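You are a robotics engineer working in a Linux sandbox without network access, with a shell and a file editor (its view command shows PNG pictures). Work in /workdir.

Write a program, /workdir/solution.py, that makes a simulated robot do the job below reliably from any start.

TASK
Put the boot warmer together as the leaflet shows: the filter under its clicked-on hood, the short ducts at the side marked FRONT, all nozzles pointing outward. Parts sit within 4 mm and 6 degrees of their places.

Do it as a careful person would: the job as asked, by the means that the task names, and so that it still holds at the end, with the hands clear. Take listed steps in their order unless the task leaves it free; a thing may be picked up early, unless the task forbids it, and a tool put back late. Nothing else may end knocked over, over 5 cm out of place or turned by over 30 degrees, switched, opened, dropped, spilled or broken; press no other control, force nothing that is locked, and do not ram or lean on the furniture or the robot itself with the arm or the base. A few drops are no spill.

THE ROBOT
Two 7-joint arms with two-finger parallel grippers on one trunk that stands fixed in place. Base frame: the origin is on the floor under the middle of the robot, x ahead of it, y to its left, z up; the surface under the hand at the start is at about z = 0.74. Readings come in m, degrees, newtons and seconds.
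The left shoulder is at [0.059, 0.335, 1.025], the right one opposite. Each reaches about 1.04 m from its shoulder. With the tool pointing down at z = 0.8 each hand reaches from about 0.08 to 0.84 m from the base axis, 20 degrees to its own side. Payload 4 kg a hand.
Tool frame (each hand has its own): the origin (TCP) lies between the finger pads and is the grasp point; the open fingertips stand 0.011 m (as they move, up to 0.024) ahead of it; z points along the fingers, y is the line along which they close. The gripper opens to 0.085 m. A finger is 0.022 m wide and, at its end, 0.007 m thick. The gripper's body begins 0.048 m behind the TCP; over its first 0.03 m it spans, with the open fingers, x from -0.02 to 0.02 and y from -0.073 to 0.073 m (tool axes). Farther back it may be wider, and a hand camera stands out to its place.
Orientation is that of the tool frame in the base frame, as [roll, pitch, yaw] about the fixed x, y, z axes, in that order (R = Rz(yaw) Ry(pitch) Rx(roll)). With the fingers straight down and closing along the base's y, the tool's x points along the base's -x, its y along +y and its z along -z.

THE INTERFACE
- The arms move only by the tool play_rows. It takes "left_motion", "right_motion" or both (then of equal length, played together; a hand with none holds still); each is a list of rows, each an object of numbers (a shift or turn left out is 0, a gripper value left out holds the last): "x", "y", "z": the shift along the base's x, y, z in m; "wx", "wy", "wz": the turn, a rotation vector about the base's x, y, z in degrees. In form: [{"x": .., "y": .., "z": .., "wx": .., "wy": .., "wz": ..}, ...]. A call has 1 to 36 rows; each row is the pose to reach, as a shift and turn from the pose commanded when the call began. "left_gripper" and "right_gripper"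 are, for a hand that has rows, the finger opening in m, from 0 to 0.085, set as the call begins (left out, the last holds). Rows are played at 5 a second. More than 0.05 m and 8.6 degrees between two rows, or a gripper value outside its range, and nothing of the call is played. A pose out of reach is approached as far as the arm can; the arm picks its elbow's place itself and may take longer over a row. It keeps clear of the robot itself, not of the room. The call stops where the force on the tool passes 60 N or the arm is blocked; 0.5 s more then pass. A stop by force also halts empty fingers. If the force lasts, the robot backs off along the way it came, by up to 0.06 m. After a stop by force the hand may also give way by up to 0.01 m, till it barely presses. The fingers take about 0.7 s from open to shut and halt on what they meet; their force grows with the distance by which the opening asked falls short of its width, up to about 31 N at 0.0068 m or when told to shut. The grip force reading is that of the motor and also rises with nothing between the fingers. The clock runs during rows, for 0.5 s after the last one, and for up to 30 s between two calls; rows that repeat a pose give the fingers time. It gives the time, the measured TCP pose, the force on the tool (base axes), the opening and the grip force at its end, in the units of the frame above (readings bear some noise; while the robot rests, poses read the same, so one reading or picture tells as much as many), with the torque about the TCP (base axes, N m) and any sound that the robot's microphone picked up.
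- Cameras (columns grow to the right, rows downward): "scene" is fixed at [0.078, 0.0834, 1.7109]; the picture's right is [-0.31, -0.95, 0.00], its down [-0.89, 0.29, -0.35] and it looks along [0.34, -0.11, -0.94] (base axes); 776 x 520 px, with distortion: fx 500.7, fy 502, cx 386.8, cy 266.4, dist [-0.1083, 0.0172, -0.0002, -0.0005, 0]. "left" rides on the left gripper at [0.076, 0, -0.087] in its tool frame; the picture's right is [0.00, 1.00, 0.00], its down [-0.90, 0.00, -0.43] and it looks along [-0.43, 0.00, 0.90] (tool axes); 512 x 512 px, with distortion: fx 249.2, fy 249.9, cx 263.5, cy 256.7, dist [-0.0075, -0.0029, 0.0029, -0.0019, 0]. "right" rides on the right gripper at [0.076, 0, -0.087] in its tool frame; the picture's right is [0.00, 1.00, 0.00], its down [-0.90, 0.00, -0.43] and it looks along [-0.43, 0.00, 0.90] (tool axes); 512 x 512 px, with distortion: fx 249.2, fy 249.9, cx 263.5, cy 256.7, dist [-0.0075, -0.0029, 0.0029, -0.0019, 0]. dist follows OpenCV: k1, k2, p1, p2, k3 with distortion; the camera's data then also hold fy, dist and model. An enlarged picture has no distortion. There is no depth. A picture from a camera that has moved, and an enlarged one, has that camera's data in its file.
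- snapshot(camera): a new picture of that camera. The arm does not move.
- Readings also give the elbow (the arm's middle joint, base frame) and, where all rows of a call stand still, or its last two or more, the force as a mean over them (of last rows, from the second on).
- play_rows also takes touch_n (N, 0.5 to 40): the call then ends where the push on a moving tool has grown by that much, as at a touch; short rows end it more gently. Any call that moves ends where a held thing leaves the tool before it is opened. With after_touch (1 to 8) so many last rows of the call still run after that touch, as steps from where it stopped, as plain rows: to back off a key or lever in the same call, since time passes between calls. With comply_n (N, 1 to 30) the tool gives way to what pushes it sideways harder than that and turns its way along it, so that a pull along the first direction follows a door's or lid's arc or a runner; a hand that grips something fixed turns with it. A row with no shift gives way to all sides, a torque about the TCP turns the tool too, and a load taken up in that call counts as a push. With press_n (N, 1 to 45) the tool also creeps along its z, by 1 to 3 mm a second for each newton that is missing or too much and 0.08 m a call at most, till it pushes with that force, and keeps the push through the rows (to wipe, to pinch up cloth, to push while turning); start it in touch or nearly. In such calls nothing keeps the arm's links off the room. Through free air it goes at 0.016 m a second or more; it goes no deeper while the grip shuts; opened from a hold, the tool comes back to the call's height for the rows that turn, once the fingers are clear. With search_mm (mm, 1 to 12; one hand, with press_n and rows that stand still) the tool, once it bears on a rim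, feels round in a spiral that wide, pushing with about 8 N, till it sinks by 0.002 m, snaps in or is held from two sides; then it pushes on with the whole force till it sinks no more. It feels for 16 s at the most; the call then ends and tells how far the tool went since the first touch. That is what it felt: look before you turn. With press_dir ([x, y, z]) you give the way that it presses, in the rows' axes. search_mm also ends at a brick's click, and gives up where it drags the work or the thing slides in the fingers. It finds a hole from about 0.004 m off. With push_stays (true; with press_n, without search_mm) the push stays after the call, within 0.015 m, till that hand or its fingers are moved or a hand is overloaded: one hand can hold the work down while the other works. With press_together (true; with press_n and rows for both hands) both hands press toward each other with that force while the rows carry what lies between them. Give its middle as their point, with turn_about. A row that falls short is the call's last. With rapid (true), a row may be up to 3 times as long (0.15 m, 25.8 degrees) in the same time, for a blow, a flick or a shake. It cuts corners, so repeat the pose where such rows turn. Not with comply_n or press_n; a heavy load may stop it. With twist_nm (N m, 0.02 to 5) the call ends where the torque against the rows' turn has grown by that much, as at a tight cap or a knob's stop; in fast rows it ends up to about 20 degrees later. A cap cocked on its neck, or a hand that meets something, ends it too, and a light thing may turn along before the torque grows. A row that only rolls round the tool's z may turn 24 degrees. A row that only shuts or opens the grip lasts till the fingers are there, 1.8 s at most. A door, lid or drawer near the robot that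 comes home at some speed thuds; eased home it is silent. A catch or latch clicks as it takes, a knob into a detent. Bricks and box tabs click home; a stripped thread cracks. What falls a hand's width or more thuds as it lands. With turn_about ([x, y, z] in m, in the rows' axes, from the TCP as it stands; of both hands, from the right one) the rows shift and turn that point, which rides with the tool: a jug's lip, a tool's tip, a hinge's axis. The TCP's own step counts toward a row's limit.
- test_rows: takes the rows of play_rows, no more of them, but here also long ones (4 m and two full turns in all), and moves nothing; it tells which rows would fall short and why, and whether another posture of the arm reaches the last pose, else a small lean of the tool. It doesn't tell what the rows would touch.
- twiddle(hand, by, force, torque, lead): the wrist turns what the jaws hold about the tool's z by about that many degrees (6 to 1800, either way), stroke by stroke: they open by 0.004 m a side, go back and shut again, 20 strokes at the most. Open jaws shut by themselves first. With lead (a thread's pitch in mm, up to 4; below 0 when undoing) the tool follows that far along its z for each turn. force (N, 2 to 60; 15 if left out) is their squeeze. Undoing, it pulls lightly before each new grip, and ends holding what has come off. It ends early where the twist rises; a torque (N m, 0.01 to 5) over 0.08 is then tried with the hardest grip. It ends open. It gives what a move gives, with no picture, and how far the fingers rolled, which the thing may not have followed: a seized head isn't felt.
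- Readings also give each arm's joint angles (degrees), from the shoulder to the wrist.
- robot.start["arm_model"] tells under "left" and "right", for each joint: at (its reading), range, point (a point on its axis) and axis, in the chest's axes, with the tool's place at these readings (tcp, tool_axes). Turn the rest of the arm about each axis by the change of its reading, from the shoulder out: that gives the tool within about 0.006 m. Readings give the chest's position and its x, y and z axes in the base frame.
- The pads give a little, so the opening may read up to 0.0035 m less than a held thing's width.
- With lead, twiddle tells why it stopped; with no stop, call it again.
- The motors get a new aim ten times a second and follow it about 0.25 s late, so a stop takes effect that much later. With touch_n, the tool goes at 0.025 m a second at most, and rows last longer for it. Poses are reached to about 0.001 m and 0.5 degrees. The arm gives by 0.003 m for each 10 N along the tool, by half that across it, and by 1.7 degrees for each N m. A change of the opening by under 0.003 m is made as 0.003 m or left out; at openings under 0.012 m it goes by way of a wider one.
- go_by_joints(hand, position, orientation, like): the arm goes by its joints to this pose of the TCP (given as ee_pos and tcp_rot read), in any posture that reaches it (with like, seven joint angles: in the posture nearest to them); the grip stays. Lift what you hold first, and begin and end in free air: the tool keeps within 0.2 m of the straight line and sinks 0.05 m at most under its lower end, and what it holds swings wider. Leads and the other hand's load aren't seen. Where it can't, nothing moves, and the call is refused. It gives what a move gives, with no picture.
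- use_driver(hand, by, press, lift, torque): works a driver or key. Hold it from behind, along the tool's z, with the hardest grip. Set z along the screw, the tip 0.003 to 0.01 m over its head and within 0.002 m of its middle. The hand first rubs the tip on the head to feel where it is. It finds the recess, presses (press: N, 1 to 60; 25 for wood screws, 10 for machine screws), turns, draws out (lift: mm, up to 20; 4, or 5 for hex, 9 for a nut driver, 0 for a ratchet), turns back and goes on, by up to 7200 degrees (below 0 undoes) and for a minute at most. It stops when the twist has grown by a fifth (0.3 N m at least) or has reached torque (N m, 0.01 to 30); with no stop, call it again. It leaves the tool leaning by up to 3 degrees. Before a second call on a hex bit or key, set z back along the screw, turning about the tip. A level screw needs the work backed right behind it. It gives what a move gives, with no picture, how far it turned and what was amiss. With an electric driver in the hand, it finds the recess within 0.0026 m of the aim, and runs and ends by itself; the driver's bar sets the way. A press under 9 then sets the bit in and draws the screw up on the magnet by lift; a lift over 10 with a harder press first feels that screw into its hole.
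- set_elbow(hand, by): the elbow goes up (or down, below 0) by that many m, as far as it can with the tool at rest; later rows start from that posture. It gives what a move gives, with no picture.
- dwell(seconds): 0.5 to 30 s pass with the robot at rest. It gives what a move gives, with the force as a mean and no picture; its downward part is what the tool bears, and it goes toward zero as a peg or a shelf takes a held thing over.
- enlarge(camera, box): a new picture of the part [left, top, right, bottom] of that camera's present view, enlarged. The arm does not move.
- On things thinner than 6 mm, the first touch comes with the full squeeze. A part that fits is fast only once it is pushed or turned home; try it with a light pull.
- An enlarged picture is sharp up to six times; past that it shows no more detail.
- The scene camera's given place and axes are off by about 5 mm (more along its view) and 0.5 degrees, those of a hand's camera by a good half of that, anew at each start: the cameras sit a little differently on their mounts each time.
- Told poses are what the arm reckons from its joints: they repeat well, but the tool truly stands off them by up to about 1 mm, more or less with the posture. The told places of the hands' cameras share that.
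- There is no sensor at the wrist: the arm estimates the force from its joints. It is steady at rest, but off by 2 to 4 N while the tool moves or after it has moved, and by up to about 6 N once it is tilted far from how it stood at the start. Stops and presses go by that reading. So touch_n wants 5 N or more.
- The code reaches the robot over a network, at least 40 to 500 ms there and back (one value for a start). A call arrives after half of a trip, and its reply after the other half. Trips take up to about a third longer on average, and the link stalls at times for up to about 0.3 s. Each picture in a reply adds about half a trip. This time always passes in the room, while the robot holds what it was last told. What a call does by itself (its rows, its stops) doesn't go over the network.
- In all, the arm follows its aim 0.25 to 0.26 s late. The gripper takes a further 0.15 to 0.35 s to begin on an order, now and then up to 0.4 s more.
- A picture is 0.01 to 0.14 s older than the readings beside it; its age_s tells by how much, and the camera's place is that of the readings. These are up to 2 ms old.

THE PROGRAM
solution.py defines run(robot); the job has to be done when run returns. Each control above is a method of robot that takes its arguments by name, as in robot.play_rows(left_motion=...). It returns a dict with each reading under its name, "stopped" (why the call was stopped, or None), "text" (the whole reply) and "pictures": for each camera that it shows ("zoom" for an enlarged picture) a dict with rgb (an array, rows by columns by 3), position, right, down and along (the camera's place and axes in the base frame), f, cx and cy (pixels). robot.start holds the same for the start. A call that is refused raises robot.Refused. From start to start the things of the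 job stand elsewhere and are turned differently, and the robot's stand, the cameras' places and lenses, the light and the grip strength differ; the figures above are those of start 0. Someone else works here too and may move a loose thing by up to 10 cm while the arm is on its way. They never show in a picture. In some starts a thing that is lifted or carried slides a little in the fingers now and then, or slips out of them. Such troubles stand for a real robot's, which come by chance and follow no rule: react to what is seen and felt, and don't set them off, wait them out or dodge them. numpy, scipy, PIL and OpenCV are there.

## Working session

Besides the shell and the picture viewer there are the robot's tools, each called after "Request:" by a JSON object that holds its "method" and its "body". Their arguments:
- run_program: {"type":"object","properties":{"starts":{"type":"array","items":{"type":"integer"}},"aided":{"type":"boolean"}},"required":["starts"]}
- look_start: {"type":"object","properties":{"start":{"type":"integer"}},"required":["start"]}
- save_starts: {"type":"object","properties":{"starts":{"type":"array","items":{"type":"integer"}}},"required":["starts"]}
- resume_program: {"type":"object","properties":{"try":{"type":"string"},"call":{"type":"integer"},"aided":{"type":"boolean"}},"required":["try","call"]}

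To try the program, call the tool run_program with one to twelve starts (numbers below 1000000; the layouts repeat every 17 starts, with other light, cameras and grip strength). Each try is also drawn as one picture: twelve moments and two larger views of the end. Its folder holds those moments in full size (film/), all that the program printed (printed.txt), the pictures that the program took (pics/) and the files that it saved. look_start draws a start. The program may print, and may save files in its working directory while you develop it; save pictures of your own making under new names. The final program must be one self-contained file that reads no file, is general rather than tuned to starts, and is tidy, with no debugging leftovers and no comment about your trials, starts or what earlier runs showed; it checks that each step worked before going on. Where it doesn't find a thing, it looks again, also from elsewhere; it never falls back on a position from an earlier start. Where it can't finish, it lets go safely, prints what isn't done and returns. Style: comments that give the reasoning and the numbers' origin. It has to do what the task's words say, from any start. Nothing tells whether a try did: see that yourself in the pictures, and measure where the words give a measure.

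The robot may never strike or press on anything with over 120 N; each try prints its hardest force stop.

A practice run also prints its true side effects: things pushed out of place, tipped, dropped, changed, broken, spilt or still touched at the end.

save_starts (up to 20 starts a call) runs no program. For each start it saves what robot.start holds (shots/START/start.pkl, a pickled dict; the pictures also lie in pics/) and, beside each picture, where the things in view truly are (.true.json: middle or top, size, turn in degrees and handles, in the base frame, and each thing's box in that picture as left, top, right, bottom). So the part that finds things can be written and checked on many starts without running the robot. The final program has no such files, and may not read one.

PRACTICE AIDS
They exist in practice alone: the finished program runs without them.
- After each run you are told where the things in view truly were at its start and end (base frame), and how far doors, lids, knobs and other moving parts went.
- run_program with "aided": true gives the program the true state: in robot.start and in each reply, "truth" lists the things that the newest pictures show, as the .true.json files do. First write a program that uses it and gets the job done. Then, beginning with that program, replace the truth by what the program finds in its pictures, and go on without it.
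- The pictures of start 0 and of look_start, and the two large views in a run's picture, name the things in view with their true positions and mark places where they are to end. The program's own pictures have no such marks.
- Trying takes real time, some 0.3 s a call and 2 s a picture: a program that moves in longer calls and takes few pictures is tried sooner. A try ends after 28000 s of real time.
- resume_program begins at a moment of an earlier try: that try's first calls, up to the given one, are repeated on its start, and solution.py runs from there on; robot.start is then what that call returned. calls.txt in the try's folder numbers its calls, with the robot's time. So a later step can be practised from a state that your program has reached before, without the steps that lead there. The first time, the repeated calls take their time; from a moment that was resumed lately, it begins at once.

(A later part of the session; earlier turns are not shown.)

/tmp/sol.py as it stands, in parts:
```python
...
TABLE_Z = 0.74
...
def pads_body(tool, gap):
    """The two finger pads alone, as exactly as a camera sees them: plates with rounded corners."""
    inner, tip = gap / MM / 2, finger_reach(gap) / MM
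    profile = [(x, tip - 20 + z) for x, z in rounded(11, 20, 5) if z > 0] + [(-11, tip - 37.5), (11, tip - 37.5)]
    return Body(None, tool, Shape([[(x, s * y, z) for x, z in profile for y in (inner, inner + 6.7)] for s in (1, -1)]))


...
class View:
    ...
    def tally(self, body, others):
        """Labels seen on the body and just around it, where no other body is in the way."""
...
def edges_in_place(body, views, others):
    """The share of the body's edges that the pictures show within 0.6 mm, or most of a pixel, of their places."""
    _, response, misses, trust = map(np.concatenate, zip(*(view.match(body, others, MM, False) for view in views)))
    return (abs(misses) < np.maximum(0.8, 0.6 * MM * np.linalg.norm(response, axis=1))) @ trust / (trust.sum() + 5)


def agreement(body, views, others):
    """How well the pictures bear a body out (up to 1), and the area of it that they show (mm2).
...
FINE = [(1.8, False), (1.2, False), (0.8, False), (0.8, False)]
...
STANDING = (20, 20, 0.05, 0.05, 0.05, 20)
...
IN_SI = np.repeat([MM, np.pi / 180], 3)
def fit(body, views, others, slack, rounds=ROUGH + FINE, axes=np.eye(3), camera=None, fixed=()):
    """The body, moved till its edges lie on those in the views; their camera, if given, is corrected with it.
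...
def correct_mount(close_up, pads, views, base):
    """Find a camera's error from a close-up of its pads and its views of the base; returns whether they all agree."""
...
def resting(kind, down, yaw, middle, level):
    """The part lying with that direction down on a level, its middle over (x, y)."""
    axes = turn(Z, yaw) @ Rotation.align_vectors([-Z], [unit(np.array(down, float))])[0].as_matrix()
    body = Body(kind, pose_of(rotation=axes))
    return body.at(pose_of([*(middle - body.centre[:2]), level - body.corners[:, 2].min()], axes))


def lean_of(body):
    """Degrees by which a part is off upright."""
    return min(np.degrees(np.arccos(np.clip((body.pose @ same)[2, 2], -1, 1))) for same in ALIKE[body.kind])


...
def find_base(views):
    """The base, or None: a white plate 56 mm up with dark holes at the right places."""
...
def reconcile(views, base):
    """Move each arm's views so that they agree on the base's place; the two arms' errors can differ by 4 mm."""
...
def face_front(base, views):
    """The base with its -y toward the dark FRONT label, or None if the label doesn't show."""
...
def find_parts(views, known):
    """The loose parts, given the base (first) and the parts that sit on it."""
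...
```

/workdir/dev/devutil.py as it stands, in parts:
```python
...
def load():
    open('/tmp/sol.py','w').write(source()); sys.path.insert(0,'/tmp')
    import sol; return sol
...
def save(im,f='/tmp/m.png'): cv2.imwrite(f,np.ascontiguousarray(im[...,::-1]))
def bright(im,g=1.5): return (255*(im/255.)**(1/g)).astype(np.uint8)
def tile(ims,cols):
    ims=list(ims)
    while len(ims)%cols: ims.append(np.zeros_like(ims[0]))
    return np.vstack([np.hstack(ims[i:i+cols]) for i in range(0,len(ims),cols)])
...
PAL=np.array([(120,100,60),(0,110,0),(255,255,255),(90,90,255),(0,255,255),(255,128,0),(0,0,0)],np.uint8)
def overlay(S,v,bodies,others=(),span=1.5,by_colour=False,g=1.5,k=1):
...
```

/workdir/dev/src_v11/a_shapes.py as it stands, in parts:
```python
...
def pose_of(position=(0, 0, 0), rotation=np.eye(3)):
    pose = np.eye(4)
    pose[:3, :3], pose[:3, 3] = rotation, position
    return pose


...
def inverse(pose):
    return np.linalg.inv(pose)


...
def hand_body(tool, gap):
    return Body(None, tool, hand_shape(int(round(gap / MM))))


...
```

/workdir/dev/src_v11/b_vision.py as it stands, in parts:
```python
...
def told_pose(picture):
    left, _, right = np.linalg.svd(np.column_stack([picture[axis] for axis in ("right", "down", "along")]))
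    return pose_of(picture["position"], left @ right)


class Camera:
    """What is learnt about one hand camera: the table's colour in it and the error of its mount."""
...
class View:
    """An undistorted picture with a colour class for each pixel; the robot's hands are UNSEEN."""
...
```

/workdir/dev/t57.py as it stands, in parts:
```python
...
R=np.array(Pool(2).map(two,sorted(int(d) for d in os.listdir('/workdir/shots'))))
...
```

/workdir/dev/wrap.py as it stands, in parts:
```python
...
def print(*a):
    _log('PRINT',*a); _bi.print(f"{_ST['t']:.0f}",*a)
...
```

View /workdir/runs/039_start7002/film.png

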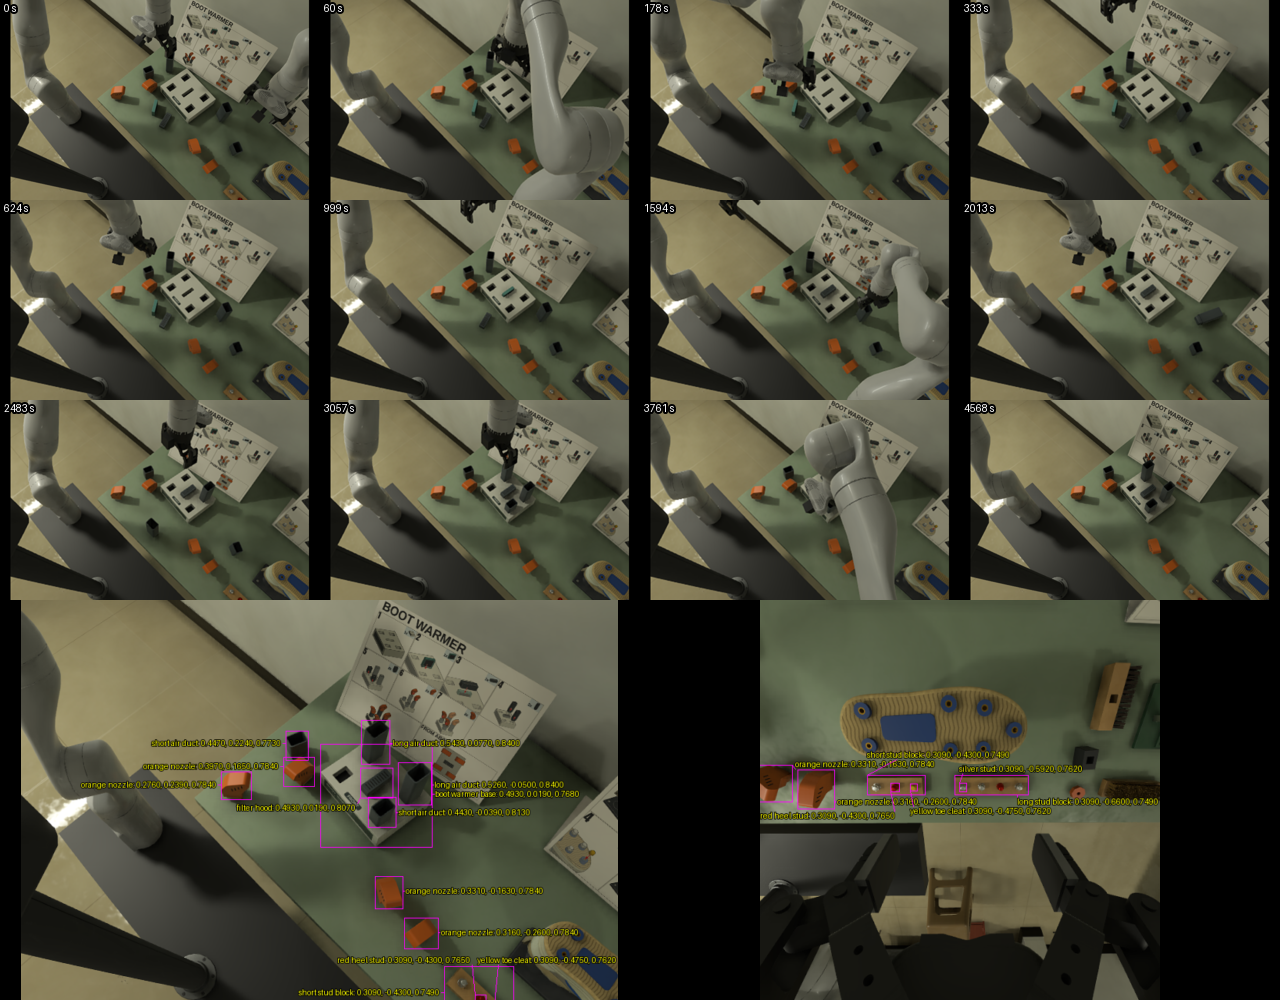

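```bash
cd /workdir/dev && sed -n 1,58p src/c_scene.py; sed -n 126,520p src/c_scene.py
```

```text
# ---------------------------------------------------------------- finding the things

# The leaflet's order: (kind, place on the base in mm, turn). The filter's slot is 34 mm deep,
# a spigot sinks by its length, and a nozzle at the back is turned round to point outward.
PLACES = ([("filter", (0, 0, BASE_TOP - 34), 0), ("hood", (0, 0, BASE_TOP), 0)]
          + [("long duct" if y > 0 else "short duct", (x, y, BASE_TOP - SPIGOT), 0) for x, y in SOCKETS]
          + [("nozzle", (x, y, BASE_TOP - 2 * SPIGOT + (121 if y > 0 else 66)), 180 if y > 0 else 0)
             for x, y in SOCKETS])
# For each place, the earlier one that it goes onto.
GOES_ON = {1: 0, 6: 2, 7: 3, 8: 4, 9: 5}
# Turns that leave a part looking and working the same.
HALF_TURN = pose_of(rotation=turn(Z, 180))
FILTER_OVER = pose_of(50 * MM * Z, turn(X, 180))
ALIKE = {kind: [np.eye(4), HALF_TURN] for kind in SHAPES}
ALIKE.update(nozzle=[np.eye(4)], filter=[np.eye(4), HALF_TURN, FILTER_OVER, HALF_TURN @ FILTER_OVER])
# The faces that a part can rest on, as the direction in its frame that then points down.
RESTS = {kind: [-Z, X, Y, Z] for kind in SHAPES}
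RESTS.update(filter=[-Z, X, Y], nozzle=[-Z, X, -X, Y, (0, -0.93, -0.36), (0, 0.83, 0.55), (0, 0.31, 0.95)])


def seat(base, place):
    kind, position, yaw = PLACES[place]
    return Body(kind, base.pose @ pose_of(np.array(position) * MM, turn(Z, yaw)))


def resting(kind, down, yaw, middle, level):
    """The part lying with that direction down on a level, its middle over (x, y)."""
    axes = turn(Z, yaw) @ Rotation.align_vectors([-Z], [unit(np.array(down, float))])[0].as_matrix()
    body = Body(kind, pose_of(rotation=axes))
    return body.at(pose_of([*(middle - body.centre[:2]), level - body.corners[:, 2].min()], axes))


def lean_of(body):
    """Degrees by which a part is off upright."""
    return min(np.degrees(np.arccos(np.clip((body.pose @ same)[2, 2], -1, 1))) for same in ALIKE[body.kind])


def offset(body, goal):
    """Distance of the middles and angle between a part and its goal, whichever way round it is."""
    angle = min(apart(body.pose @ same, goal.pose)[1] for same in ALIKE[body.kind])
    return np.linalg.norm(body.centre - goal.centre), angle


class Grid:
    """Square cells over all of the table that the arms can reach; rows run along x."""

    def __init__(self, step):
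        self.step, self.origin = step, np.array([0.12, -0.66])
        self.size = (int(0.92 / step), int(1.32 / step))
        self.points = np.stack(np.indices(self.size), -1) * step + self.origin

    def cell(self, points):
        cells = np.rint((points[..., :2] - self.origin) / self.step).astype(int)
        return tuple(np.moveaxis(np.clip(cells, 0, np.array(self.size) - 1), -1, 0))

    def covered(self, points):
        """The cells within the points' convex outline, seen from above."""
        outline = cv2.convexHull(np.column_stack(self.cell(points)[::-1]).astype(np.int32))
                ratios.append(light[0] / light[1])
        contrasts.append(np.median(ratios) if ratios else np.nan)
    front = np.argmin(contrasts)
    return base.at(base.pose @ ALIKE["base"][front]) if contrasts[1 - front] - contrasts[front] > 0.15 else None


def turned_like(body, like):
    """Of the body's poses that look the same, the one nearest to like's."""
    return min((body.at(body.pose @ same) for same in ALIKE[body.kind]), key=lambda way: apart(way.pose, like.pose)[1])


def colour_volume(views, colour, known):
    """For cells stacked over the table: 1 where all views show that colour, down to -1 where they show the table."""
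    votes = np.zeros((LAYERS, *GRID.size), np.float32)
    seen = np.zeros_like(votes)
    for view in views:
        evidence = np.select([view.labels == colour, view.labels == TABLE, view.labels == WHITE,
                              view.labels == OTHER, view.labels == UNSEEN], [1, -2, -0.5, -0.5, np.nan], 0)
        for body in known[1:]:
            evidence[view.silhouette(body, 3 * MM) & (view.labels != UNSEEN)] = 0
        evidence = evidence.astype(np.float32)
        for layer in range(len(votes)):
            plane = view.onto_plane(evidence, GRID, TABLE_Z + (layer + 0.5) * LAYER, np.nan)
            votes[layer] += np.nan_to_num(plane)
            seen[layer] += ~np.isnan(plane)
    return np.clip(votes / np.maximum(seen, 2), -1, 1)


@functools.cache
def probes(kind):
    """Points just inside a part's skin and just outside it."""
    shape = SHAPES[kind]
    points = shape.centre + np.random.default_rng(0).uniform(-1, 1, (40000, 3)) * (shape.radius + 10 * MM)
    depth = shape.distance(points) / MM
    return points[(depth > -6) & (depth < -2)][:70], points[(depth > 4) & (depth < 10)][:70]


def guesses_at(volume, cell, kinds, level):
    """The few resting poses near that cell that suit the volume best and differ clearly."""
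    shifts = np.mgrid[-10:11, -10:11].reshape(2, -1, 1)
    ranked = []
    for kind in kinds:
        for down, yaw in itertools.product(RESTS[kind], range(0, 360, 15)):
            body = resting(kind, down, yaw, GRID.points[cell], level)
            means = []
            for points in probes(kind):
                points = carry(body.pose, points)
                points = points[points[:, 2] > level]
                layers = np.minimum((points[:, 2] - TABLE_Z) // LAYER, len(volume) - 1).astype(int)
                rows, columns = (np.clip(c + s, 0, n - 1) for c, s, n in zip(GRID.cell(points), shifts, GRID.size))
                means.append(volume[layers, rows, columns].mean(1))
            # Inside counts for more: seen from above, the volume trails off over and under a part.
            score = means[0] - 0.5 * means[1] + 0.1 * (lean_of(body) < 1)
            ranked.append((score.max(), body.at(shifted(body.pose, [*shifts[:, score.argmax(), 0] * GRID.step, 0]))))
    ranked.sort(key=lambda entry: -entry[0])
    guesses = []
    for score, body in ranked:
        if len(guesses) == 12 or score < max(0.3, ranked[0][0] - 0.35):
            break
        if all(guess.kind != body.kind or offset(guess, body)[1] > 35 for guess in guesses):
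            guesses.append(body)
    return guesses


def slack_of(body):
    """A standing part has only x, y and its turn free; a fallen one may also lie aslant."""
    return STANDING if lean_of(body) < 1 else (20, 20, 3, 5, 5, 20)


# Real parts score 0.65 to 0.9 in a survey, chance likenesses among other things up to 0.57.
# Less will do for a part at the very place where it is expected.
SURE, LIKELY, FAIR = 0.7, 0.6, 0.55


def identify(guesses, views, known):
    """The fitted guess that the views bear out best, after its score."""
    best = (0, None)
    # A glossy side that mirrors the table or a nozzle misleads the rough fit, so edges alone are tried too.
    for aslant, rounds in ((False, ROUGH), (False, [(5, False), (3, False)]), (True, ROUGH * 2)):
        for guess in guesses:
            body = fit(guess, views, known, FREE if aslant else slack_of(guess), rounds + FINE[:2])
            (score, area), gap = agreement(body, views, known), body.clearance(known)
            # Parts mostly stand, and lie aslant only if they lean on something.
            score += 0.03 * (lean_of(body) < 1) - 0.08 * (aslant and gap > 3 * MM)
            # 1500 mm2 is about one whole view of the smallest part; nothing lies inside another thing.
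            if score > best[0] and area > 1500 and gap > -3 * MM and body.corners[:, 2].min() > TABLE_Z - 5 * MM:
                best = (score, body)
        if best[0] > SURE:
            break
    return best


def find_parts(views, known):
    """The loose parts, given the base (first) and the parts that sit on it."""
    known, first_loose = list(known), len(known)
    to_base = inverse(known[0].pose)
    on_base = (abs(GRID.points @ to_base[:2, :2].T + to_base[:2, 3]) < SHAPES["base"].corners[:, :2].max(0)).all(-1)
    # Parts stand on the table; dark things on the floor or drawn on the leaflet have none around them.
    table = np.any([view.onto_plane(view.labels, GRID, TABLE_Z) == TABLE for view in views], axis=0) | on_base
    amid_table = np.clip(4 * ndimage.uniform_filter(table.astype(float), 27) - 0.8, 0, 1)

    def wanted(colour):
        return [kind for kind in COLOUR if COLOUR[kind] == colour
                and sum(place[0] == kind for place in PLACES) > sum(body.kind == kind for body in known)]

    @functools.cache
    def evidence(colour, count):
        """The colour's volume and, from above, its peaks, which wide areas of it (the floor) don't give."""
        volume = colour_volume(views, colour, known[:count])
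        volume[:int(BASE_TOP * MM / LAYER), on_base] = -1
        peaks = ndimage.gaussian_filter(np.maximum(volume, 0), 1.5).max(0)
        return volume, (peaks - 0.5 * ndimage.uniform_filter(peaks, 35)) * amid_table

    def examine(colour, cell, needed):
        level = TABLE_Z + on_base[cell] * BASE_TOP * MM
        score, body = identify(guesses_at(evidence(colour, len(known))[0], cell, wanted(colour), level), views, known)
        if score > needed:
            known.append(body)
        return score

    # Grey comes last: by then the dark slits and panels of the others are accounted for.
    for colour in (ORANGE, TEAL, GREY):
        tried, doubtful = np.zeros(GRID.size, bool), []
        while wanted(colour) and len(doubtful) < 20:
            peaks = np.where(tried, 0, evidence(colour, len(known))[1])
            if peaks.max() < 0.12:
                break
            cell = np.unravel_index(peaks.argmax(), GRID.size)
            score = examine(colour, cell, SURE)
            if score <= SURE:
                doubtful.append((score, cell))
                tried |= np.linalg.norm(GRID.points - GRID.points[cell], axis=-1) < 35 * MM
        for _, cell in sorted(doubtful, reverse=True)[:6]:
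            if wanted(colour):
                examine(colour, cell, LIKELY)
    return known[first_loose:]


def find_seated(views, base, expected):
    """The parts that sit in their places, by place; those expected count as hiding others at first."""
    seated = {place: seat(base, place) for place in expected}
    for _ in range(2):
        found = {}
        for place in range(len(PLACES)):
            others = [base] + [body for other, body in seated.items() if other != place and (place, other) != (1, 0)]
            # A filter that has fallen flat over its slot looks much like one that sticks out of it.
            body = seated_fit(seat(base, place), views, others, SURE if place == 0 and not expected else FAIR)
            if body:
                found[place] = body
        # What a part sits on may be hidden under it.
        seated = {GOES_ON[place]: seat(base, GOES_ON[place]) for place in found if place in GOES_ON} | found
    return seated


def seated_fit(goal, views, others, needed=FAIR):
    """The part as it sits at its goal, or None if the views don't show it within 3 mm and 4 degrees."""
    body = fit(goal, views, others, (2, 2, 2, 2, 2, 3), [(3, False)] + FINE)
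    score, area = agreement(body, views, others)
    distance, angle = offset(body, goal)
    if score > needed and area > 400 and distance < 3 * MM and angle < 4:
        return fit(goal, views, others, (1, 1, 0.05, 0.05, 0.05, 1.5), FINE)
    return None


def refit(body, views, others, needed=FAIR):
    """The body as these close views show it, which has to be about where it was thought to be.

    Edges alone are the surer guide from nearby; colour reaches farther, but a glossy side can mirror the table.
    """
    fits = [fit(body, views, others, slack_of(body), rounds + FINE)
            for rounds in ([(3, False), (2.5, False)], [(6, False), (3, False)], [(6, True), (3, True), (2.5, False)])]
    score, fitted = max(((agreement(fitted, views, others)[0], fitted) for fitted in fits), key=lambda entry: entry[0])
    distance, angle = offset(fitted, body)
    if score < needed or distance > 12 * MM or angle > 20:
        raise Trouble(f"the {body.kind} is not as it was thought to be")
    return fitted


def stayed_behind(part, lift, view, others):
    """Whether a part has clearly come up by less than half of the hand's lift, as the fingers slid up on it."""
    low, high = [0], [0]
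    for height in np.linspace(0, lift, 7):
        body = fit(part.at(shifted(part.pose, height * Z)), [view], others, (1.5, 1.5, 2, 1.5, 1.5, 1),
                   [(2.5, False)] + FINE)
        (low if (body.centre - part.centre)[2] < lift / 2 else high).append(edges_in_place(body, [view], others))
    # A true fit has over 0.7 of its edges in place.
    return max(low) > max(0.6, max(high) + 0.15)


def held_fit(known, tool, own, side, others):
    """A held part as it now sits, given where it sat; None if the two views don't show it.

    Between the pads it can tip, and slide down or along the fingers. The hand's own view says little about a slide,
    and the other hand's view is off by a millimetre or two, so the height alone is taken from that.
    """
    axes, best = upright(tool)[:3, :3], (FAIR, None)
    ways = [-Z] if tool[2, 2] < -0.99 else [-Z, tool[:3, 2]]
    for tips in ([0], [4, -4, 8, -8], [13, -13, 18, -18, 25, -25]):
        for tip, way, slide in itertools.product(tips, ways, range(-10, 36, 5)):
            start = known.at(tool @ pose_of(rotation=turn(Y, tip)) @ inverse(tool) @ known.pose)
            seen = fit(start.at(shifted(start.pose, slide * MM * way)), [side], others,
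                       (1.5, 1.5, 3, 1, 1 + abs(tip) / 4, 1), [(3, False)] + FINE, axes)
            rise = (seen.centre - start.centre)[2]
            borne_out, area = agreement(seen, [side], others)
            # The scores waver by some 0.05, so a change has to show more clearly than that.
            guesses = [(start.at(shifted(start.pose, way * rise / way[2])), (2.5, 1.5, 1, 0.7, 4, 0.7), 0.05)]
            if not tip and abs(rise) < 3 * MM:
                guesses.append((known, (1.5, 1.5, 0.05, 0.5, 0.5, 0.5), 0))
            for guess, slack, doubt in guesses:
                body = fit(guess, [own], others, slack, [(3.5, False)] * bool(tip) + [(2.5, False)] + FINE, axes)
                # The fingers may hide a small part from the other hand, whose view then counts for less.
                score = np.average([edges_in_place(body, [own], others), borne_out], weights=[1, min(area / 300, 1)])
                best = max(best, (score - doubt - abs(tip) / 300, body), key=lambda entry: entry[0])
        if best[0] > 0.72:
            break
    return best[1]


def aligned(view, base, others):
    """A view from afar, moved so that the base is where it is known to be. Its arm's error comes to 6 mm there."""
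    shifts = itertools.product((0, 4 * MM, -4 * MM), repeat=2)
    guesses = [base.at(shifted(base.pose, view.pose[:3, :2] @ shift)) for shift in shifts]
    fits = [fit(guess, [view], others, (3, 3, 3, 0.3, 0.3, 0.5), [(3, False)] + FINE) for guess in guesses]
    seen = max(fits, key=lambda fitted: agreement(fitted, [view], others)[0])
    view.told = base.pose @ inverse(seen.pose) @ view.told
    return view


def right_way_up(part, view, others):
    """From afar a duct looks much the same turned over, and the hood also on its side; a close view tells."""
    if COLOUR[part.kind] != GREY:
        return part
    middle, ways = pose_of(part.shape.centre), [part]
    for rotation in [turn(X, 180)] + [turn(Y, 90), turn(Y, -90)] * (part.kind == "hood"):
        way = part.at(part.pose @ middle @ pose_of(rotation=rotation) @ inverse(middle))
        way = way.at(shifted(way.pose, (part.corners[:, 2].min() - way.corners[:, 2].min()) * Z))
        ways.append(fit(way, [view], others, slack_of(way), [(3, True), (2.5, False)] + FINE))
    # The scores waver by some 0.05, so a doubt goes to the earlier finding and to a part that stands upright.
    scores = [agreement(way, [view], others)[0] + 0.03 * (way is part) + 0.07 * (lean_of(way) < 1) for way in ways]
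    return ways[np.argmax(scores)]


# Of all that stands on the table, only the leaflets (265 mm) are higher than the next kit's post.
TALLEST, LEAFLET = 165 * MM, 265 * MM


def largest_patch(mask, counted=True):
    patches = ndimage.label(mask)[0]
    return patches == 1 + np.bincount((patches * counted).ravel(), minlength=2)[1:].argmax()


def foreign_heights(suspect, table, base):
    """How high other things (the leaflets, the next kit) may stand, given the cells that they may fill; else 0."""
    # The table is convex. What is under 24 mm wide is deep shade between the parts.
    ground = ndimage.binary_erosion(GRID.covered(GRID.points[table]), iterations=3)
    ground &= ndimage.binary_opening(suspect[0], np.ones((6, 6)))
    # Room that has a thing behind it in every view is never seen to be free, so the heights are capped.
    heights = np.minimum(np.cumprod(suspect, axis=0).sum(0) * LAYER, TALLEST)
    leaflet = largest_patch(ground, np.linalg.norm(GRID.points - base.centre[:2], axis=-1) < 0.3)
    if leaflet.sum() * GRID.step ** 2 > 0.02:
        # It leans back at 60 degrees from its foot, the side of its outline that faces the base.
        sides = ConvexHull(GRID.points[leaflet]).equations
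        foot = sides[(sides @ [*base.centre[:2], 1]).argmax()]
        heights[leaflet] = np.minimum(10 * MM - 1.8 * (GRID.points[leaflet] @ foot[:2] + foot[2]), LEAFLET)
    return GRID.spread(np.where(ground, TABLE_Z + heights, 0), 12 * MM)


class Scene:
    """What stands where: the base, the seated parts by place, the loose ones, and whatever else may be there."""

    def __init__(self, views, far_views, base, before):
        self.base = base
        self.seated = find_seated(views, base, list(before.seated) if before else [])
        self.loose = find_parts(views, [base, *self.seated.values()])
        self.tried = before.tried if before else []  # tool poses of the picks since a part was last seated
        # What any view sees through each cell, as bits.
        table, known, other = np.uint8([1, 2, 4])
        through = np.zeros((LAYERS, *GRID.size), np.uint8)
        for view in views + far_views:
            bare = cv2.morphologyEx((view.labels == TABLE).astype(np.uint8), cv2.MORPH_OPEN, np.ones((3, 3))) > 0
            bodies = np.any([view.silhouette(body, 3 * MM) for body in self.bodies()], axis=0)
            sights = np.select([view.labels == UNSEEN, bare, bodies], [np.uint8(0), table, known], other)
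            for layer in range(LAYERS):
                through[layer] |= view.onto_plane(sights, GRID, TABLE_Z + (layer + 0.5) * LAYER)
        suspect = (through & table == 0) & (through != known)
        # The floor has greenish patches too, but the table is the largest.
        green = ndimage.binary_opening(~suspect[0], iterations=2)
        self.table = ndimage.binary_closing(largest_patch(green), iterations=2)
        self.foreign = foreign_heights(suspect, self.table, base)

    def bodies(self, but=None):
        return [body for body in (self.base, *self.seated.values(), *self.loose) if body is not but]

    def skyline(self):
        """For each cell, the height of the table or of whatever stands within 16 mm of it."""
        tops = [GRID.covered(body.corners) * body.corners[:, 2].max() for body in self.bodies()]
        return GRID.spread(np.max([*tops, self.foreign], axis=0).clip(TABLE_Z), 16 * MM)

    def move_base(self, base):
        shift = base.pose @ inverse(self.base.pose)
        self.base = base
        self.seated = {place: body.at(shift @ body.pose) for place, body in self.seated.items()}

    def has_room_for(self, body):
        """Whether the body is wholly over the table, and clear of the things that are no part of the job."""
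        return (self.table & (self.foreign == 0))[GRID.cell(body.corners)].all()

    def free_spots(self):
        """Up to six middles of bare table, well within reach and as far as may be from everything."""
        bare = self.table & (self.foreign == 0)
        for body in self.bodies():
            bare &= ~GRID.covered(body.corners)
        room = ndimage.distance_transform_edt(bare) * GRID.step
        merit = np.minimum(room, 0.09) - 0.15 * np.linalg.norm(GRID.points - [0.42, self.base.centre[1]], axis=-1)
        merit[room < 0.04] = -np.inf
        spots = []
        while len(spots) < 6 and np.isfinite(merit.max()):
            spots.append(GRID.points[np.unravel_index(merit.argmax(), GRID.size)])
            merit[np.linalg.norm(GRID.points - spots[-1], axis=-1) < 0.06] = -np.inf
        return spots

    def misses_a_part(self, view, held):
        """Whether the view shows mostly table where it should show a loose part."""
        tallies = [view.tally(part, self.bodies(but=part) + held)[0] for part in self.loose]
        return any(on.sum() > 800 and on[TABLE] > 0.6 * on.sum() for on in tallies)

    def stray_area(self, view, held):
        """Area (mm2) of the largest patch of a part's colour where the view should show bare table."""
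        stray = np.isin(view.labels, (GREY, TEAL, ORANGE))
        for body in self.bodies() + held:
            stray &= ~view.silhouette(body, 5 * MM)
        rows, columns = np.nonzero(stray)
        rays = np.c_[(np.c_[columns, rows] - view.middle) / view.focal, np.ones(len(rows))] @ view.pose[:3, :3].T
        eye, fall = view.pose[:3, 3], np.minimum(rays[:, 2], -0.01)
        for height in np.arange(TABLE_Z, eye[2], 2 * LAYER):
            hidden = self.foreign > height if height > TABLE_Z else ~ndimage.binary_erosion(self.table, iterations=2)
            stray[rows, columns] &= ~hidden[GRID.cell(eye + rays * ((height - eye[2]) / fall)[:, None])]
        # No part is under 14 mm wide, so thinner strips, as along the table's edge, don't count.
        pixel = (eye[2] - TABLE_Z) / view.focal / MM
        disc = cv2.getStructuringElement(cv2.MORPH_ELLIPSE, (int(12 / pixel) | 1,) * 2)
        stray = cv2.morphologyEx(stray.astype(np.uint8), cv2.MORPH_OPEN, disc)
        return cv2.connectedComponentsWithStats(stray)[2][1:, cv2.CC_STAT_AREA].max(initial=0) * pixel ** 2
```

```bash
cd /workdir/dev && head -30 ../runs/039_start7002/calls.txt | cut -c1-200; ls ../runs/039_start7002/pics | wc -l; cat >> devutil.py <<'EOF'
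class Plain:
    """An unlogged try: views rebuilt from its pictures (index from 0)."""
    def __init__(s,S,name):
        import re
        s.S=S; s.dir='/workdir/runs/'+name
        s.F=sorted(glob.glob(s.dir+'/pics/*_zoom.png'),key=lambda f:int(os.path.basename(f).split('_')[0]))
        s.mount=S.pose_of([.076,0,-.087],np.column_stack([[0,1,0],[-.9026,0,-.4305],[-.4305,0,.9026]]))
        s.cams=[S.Camera(s.pic(0)),S.Camera(s.pic(1))]
    def meta(s,i):
        import json; return json.load(open(s.F[i][:-3]+'json'))
    def pic(s,i):
        p=s.meta(i); p['rgb']=cv2.imread(s.F[i])[...,::-1].copy(); return p
    def view(s,i,c,gap=.085,hands=True):
        S=s.S; p=s.pic(i); tool=S.told_pose(p)@S.inverse(s.mount); v=S.View(p,s.cams[c],[S.hand_body(tool,gap)] if hands else []); v.tool=tool; return v
EOF
cat > t71.py <<'EOF'
from devutil import *
S=load(); R=Plain(S,sys.argv[1]); first=int(sys.argv[2])
print([c.table for c in R.cams])
V=[R.view(0,0),R.view(1,1)]+[R.view(6+2*k,first if k<3 else 1-first) for k in range(6)]
save(cv2.resize(tile([x for v in V for x in (bright(v.rgb),PAL[v.labels])],4),None,fx=.8,fy=.8))
EOF
python3 t71.py 039_start7002 1
```

```text
1 0.1 s enlarge
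2 0.2 s enlarge
3 0.4 s enlarge
4 0.5 s enlarge
5 3.1 s play_rows
6 3.1 s enlarge
7 4.8 s play_rows
8 4.9 s enlarge
9 5.8 s play_rows
10 6.8 s play_rows
11 13.5 s go_by_joints
12 14.7 s play_rows
13 15.4 s play_rows
14 16.4 s play_rows
15 19.5 s go_by_joints
16 20.7 s play_rows
17 22.3 s play_rows
18 22.4 s enlarge
19 22.5 s enlarge
20 30.4 s go_by_joints
21 31.6 s play_rows
22 31.6 s enlarge
23 31.8 s enlarge
24 35.9 s go_by_joints
25 37.0 s play_rows
26 37.1 s enlarge
27 37.3 s enlarge
28 44.6 s go_by_joints
29 45.8 s play_rows
30 49.9 s go_by_joints
850
[array([-0.0841589 , -0.30054474,  4.2379403 ], dtype=float32), array([-0.14271855, -0.27352905,  4.2837534 ], dtype=float32)]
```

View /tmp/m.png

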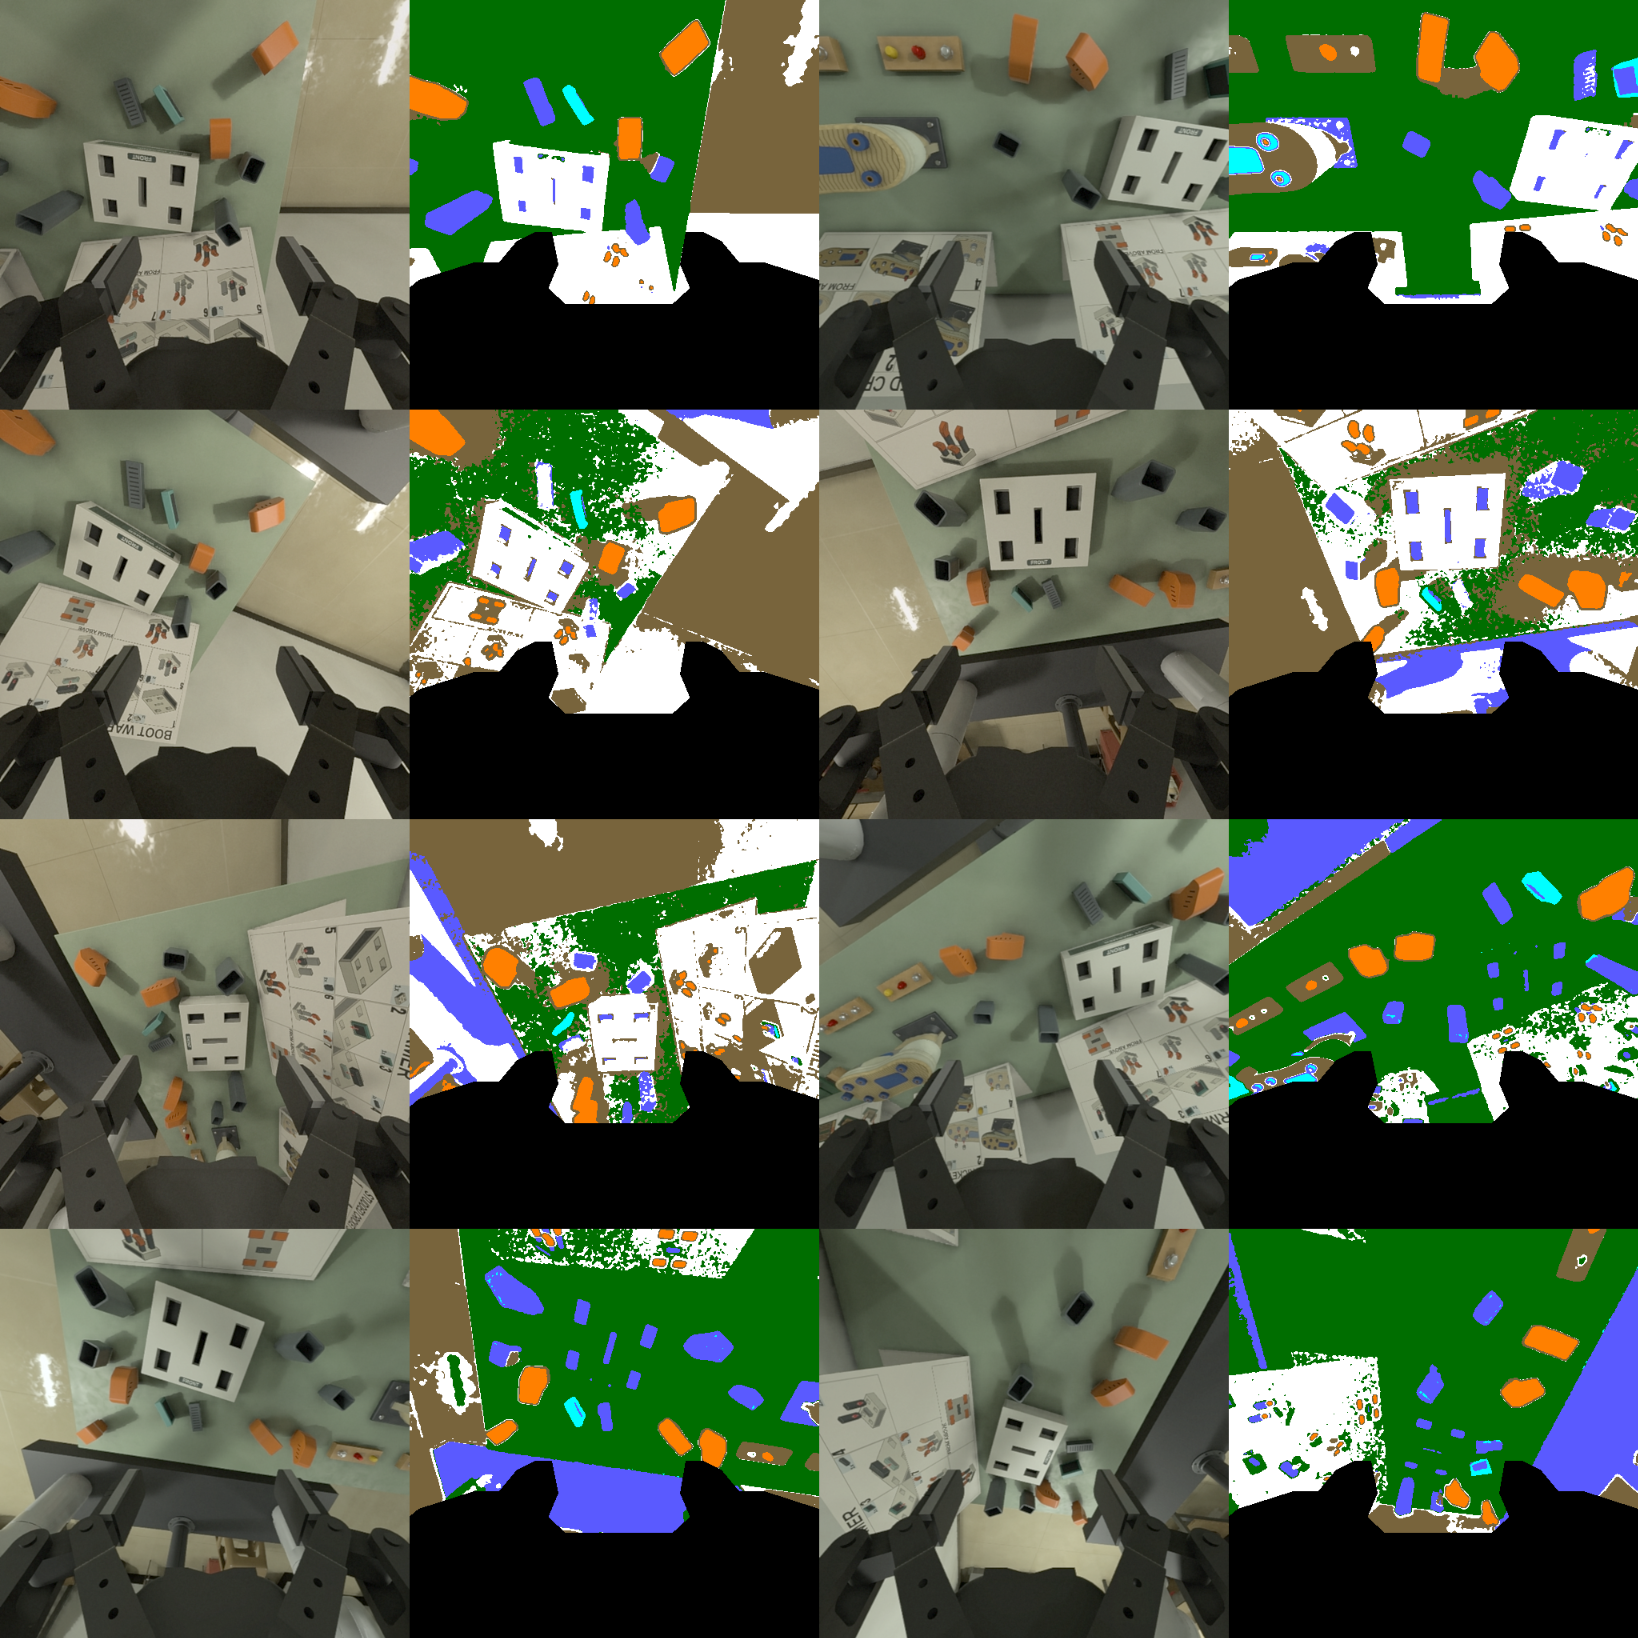

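```bash
cd /workdir/dev && cat > t72.py <<'EOF'
from devutil import *
S=load(); R=Plain(S,sys.argv[1]); first=int(sys.argv[2])
from sol import *
np.set_printoptions(suppress=True,precision=2,linewidth=160)
o=2
W,E=([R.view(o+a+2*k,first if k<3 else 1-first) for k in range(6)] for a in (4,5)); b=find_base(W); print(b.centre*1e3)
ims=[]
for s in (0,1):
    v=R.view(o+2+s,s,hands=False); pads=pads_body(v.tool,.03); own=[e for e in E if e.camera is v.camera]
    print(correct_mount(v,pads,own,b),v.camera.error/IN_SI,edges_in_place(pads,[v],[]),fit(b,own,[],STANDING).centre*1e3)
b=fit(find_base(W),W,[],STANDING,FINE); reconcile(W,b); b=face_front(b,W)
idf=S.identify
def hk(g,v,k):
    r=idf(g,v,k); print('  identify',len(g),g and g[0].centre*1e3,round(r[0],2),r[1] and (r[1].kind,r[1].centre*1e3,round(lean_of(r[1])))); return r
S.identify=hk
P=find_parts(W,[b])
print(b.centre*1e3,len(P))
for p in P: print(p.kind,p.centre*1e3,round(lean_of(p)),np.array(agreement(p,W,[b]+[q for q in P if q is not p])))
t=resting('short duct',-Z,-110,np.array([.447,.224]),TABLE_Z); O=[b]+[q for q in P if np.linalg.norm(q.centre-t.centre)>.02]; t=fit(t,W,O,STANDING,FINE); print('true',t.centre*1e3,agreement(t,W,O),edges_in_place(t,W,O),sum(v.tally(t,O) for v in W))
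save(cv2.resize(tile([x for v in W for x in (overlay(S,v,[b]+P),PAL[v.labels])],4),None,fx=.8,fy=.8))
EOF
python3 t72.py 039_start7002 0
```

```text
[492.54  18.42 769.99]
True [ 0.51  1.9   1.52 -0.09 -0.11 -0.3 ] 0.7071197411003235 [492.81  19.48 769.99]
True [-0.49 -1.19 -2.67 -0.04  0.14  0.16] 0.6982055464926591 [492.95  17.69 769.98]
  identify 4 [396.  164.  783.8] 0.86 ('nozzle', array([397.98, 164.29, 783.78]), 0)
  identify 3 [276.  240.  783.8] 0.78 ('nozzle', array([276.37, 239.57, 783.79]), 0)
  identify 7 [ 332.  -160.   783.8] 0.84 ('nozzle', array([ 331.91, -162.18,  783.79]), 0)
  identify 8 [ 316.  -264.   783.8] 0.88 ('nozzle', array([ 316.64, -260.15,  783.79]), 0)
  identify 2 [348.  80. 765.] 0.8 ('filter', array([345.92,  78.99, 765.  ]), 0)
  identify 12 [ 528.  -152.   800.5] 0.8 ('long duct', array([ 526.27, -155.44,  800.5 ]), 0)
  identify 12 [ 448. -292.  773.] 0.83 ('short duct', array([ 449.17, -290.02,  773.  ]), 0)
  identify 12 [544.  176.  775.5] 0.74 ('long duct', array([545.99, 180.12, 800.5 ]), 0)
  identify 4 [340.    8.  750.5] 0.89 ('hood', array([340.41,   7.21, 750.48]), 0)
  identify 7 [444. 220. 773.] 0.57 ('short duct', array([447.44, 223.66, 773.  ]), 0)
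  identify 12 [ 428.  -448.   756.3] 0.35 ('short duct', array([ 423.94, -441.77,  761.1 ]), 93)
  identify 12 [ 428.  -448.   756.3] 0.35 ('short duct', array([ 423.94, -441.77,  761.1 ]), 93)
  identify 12 [180.  80. 773.] 0.29 ('short duct', array([180.37,  68.73, 761.48]), 91)
  identify 12 [180.  80. 773.] 0.29 ('short duct', array([165.94,  76.63, 756.5 ]), 90)
  identify 12 [184.  -32.  762.3] 0.25 ('short duct', array([182.59, -31.12, 761.35]), 89)
  identify 12 [180.  44. 773.] 0.27 ('short duct', array([174.49,  53.82, 755.73]), 90)
  identify 12 [180.  80. 773.] 0.29 ('short duct', array([180.37,  68.73, 761.48]), 91)
  identify 12 [184.  -32.  762.3] 0.25 ('short duct', array([182.59, -31.12, 761.35]), 89)
  identify 12 [180.  56. 773.] 0.29 ('short duct', array([180.37,  68.73, 761.48]), 91)
  identify 9 [192.  -16.  756.3] 0.21 ('short duct', array([190.77, -16.71, 762.07]), 90)
  identify 12 [180.  -72.  762.3] 0.28 ('short duct', array([179.33, -73.32, 758.22]), 90)
  identify 12 [ 452.  -432.   762.3] 0.34 ('short duct', array([ 456.62, -444.66,  757.52]), 91)
  identify 12 [ 428.  -448.   756.3] 0.35 ('short duct', array([ 423.94, -441.77,  761.1 ]), 93)
  identify 12 [ 424.  -440.   762.3] 0.35 ('short duct', array([ 423.94, -441.77,  761.1 ]), 93)
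  identify 12 [176. 112. 773.] 0.26 ('short duct', array([173.99, 108.43, 772.6 ]), 176)
  identify 12 [ 184. -200.  773.] 0.25 ('short duct', array([ 181.15, -194.23,  759.51]), 90)
  identify 4 [ 180.  -328.   762.3] 0.24 ('short duct', array([ 184.6 , -339.97,  762.89]), 89)
  identify 12 [ 176. -224.  773.] 0.22 ('short duct', array([ 181.29, -232.76,  759.87]), 90)
  identify 12 [ 184. -200.  773.] 0.25 ('short duct', array([ 179.31, -146.12,  758.49]), 90)
  identify 7 [444. 220. 773.] 0.57 ('short duct', array([447.44, 223.66, 773.  ]), 0)
  identify 12 [ 424.  -440.   762.3] 0.35 ('short duct', array([ 423.94, -441.77,  761.1 ]), 93)
  identify 12 [ 428.  -448.   756.3] 0.35 ('short duct', array([ 423.94, -441.77,  761.1 ]), 93)
  identify 12 [ 428.  -448.   756.3] 0.35 ('short duct', array([ 423.94, -441.77,  761.1 ]), 93)
  identify 12 [ 428.  -448.   756.3] 0.35 ('short duct', array([ 423.94, -441.77,  761.1 ]), 93)
  identify 12 [ 452.  -432.   762.3] 0.34 ('short duct', array([ 456.62, -444.66,  757.52]), 91)
[493.06  18.87 769.87] 9
nozzle [397.98 164.29 783.78] 0 [    0.83 23248.02]
nozzle [276.37 239.57 783.79] 0 [    0.75 14743.01]
nozzle [ 331.91 -162.18  783.79] 0 [    0.82 22739.04]
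nozzle [ 316.64 -260.15  783.79] 0 [    0.85 21791.28]
filter [345.92  78.99 765.  ] 0 [    0.77 10428.09]
long duct [ 526.27 -155.44  800.5 ] 0 [    0.77 29404.99]
short duct [ 449.17 -290.02  773.  ] 0 [    0.8  14635.62]
long duct [545.99 180.12 800.5 ] 0 [    0.71 28772.9 ]
hood [340.41   7.21 750.48] 0 [    0.86 12411.03]
true [447.45 223.64 773.  ] (np.float64(0.5431723867051221), np.float64(15616.008023126531)) 0.6012708498808577 [[4317.51 2247.65 1452.07 7575.4     0.     23.38]
 [ 717.52 4526.71  215.36    0.      0.      0.  ]]
```

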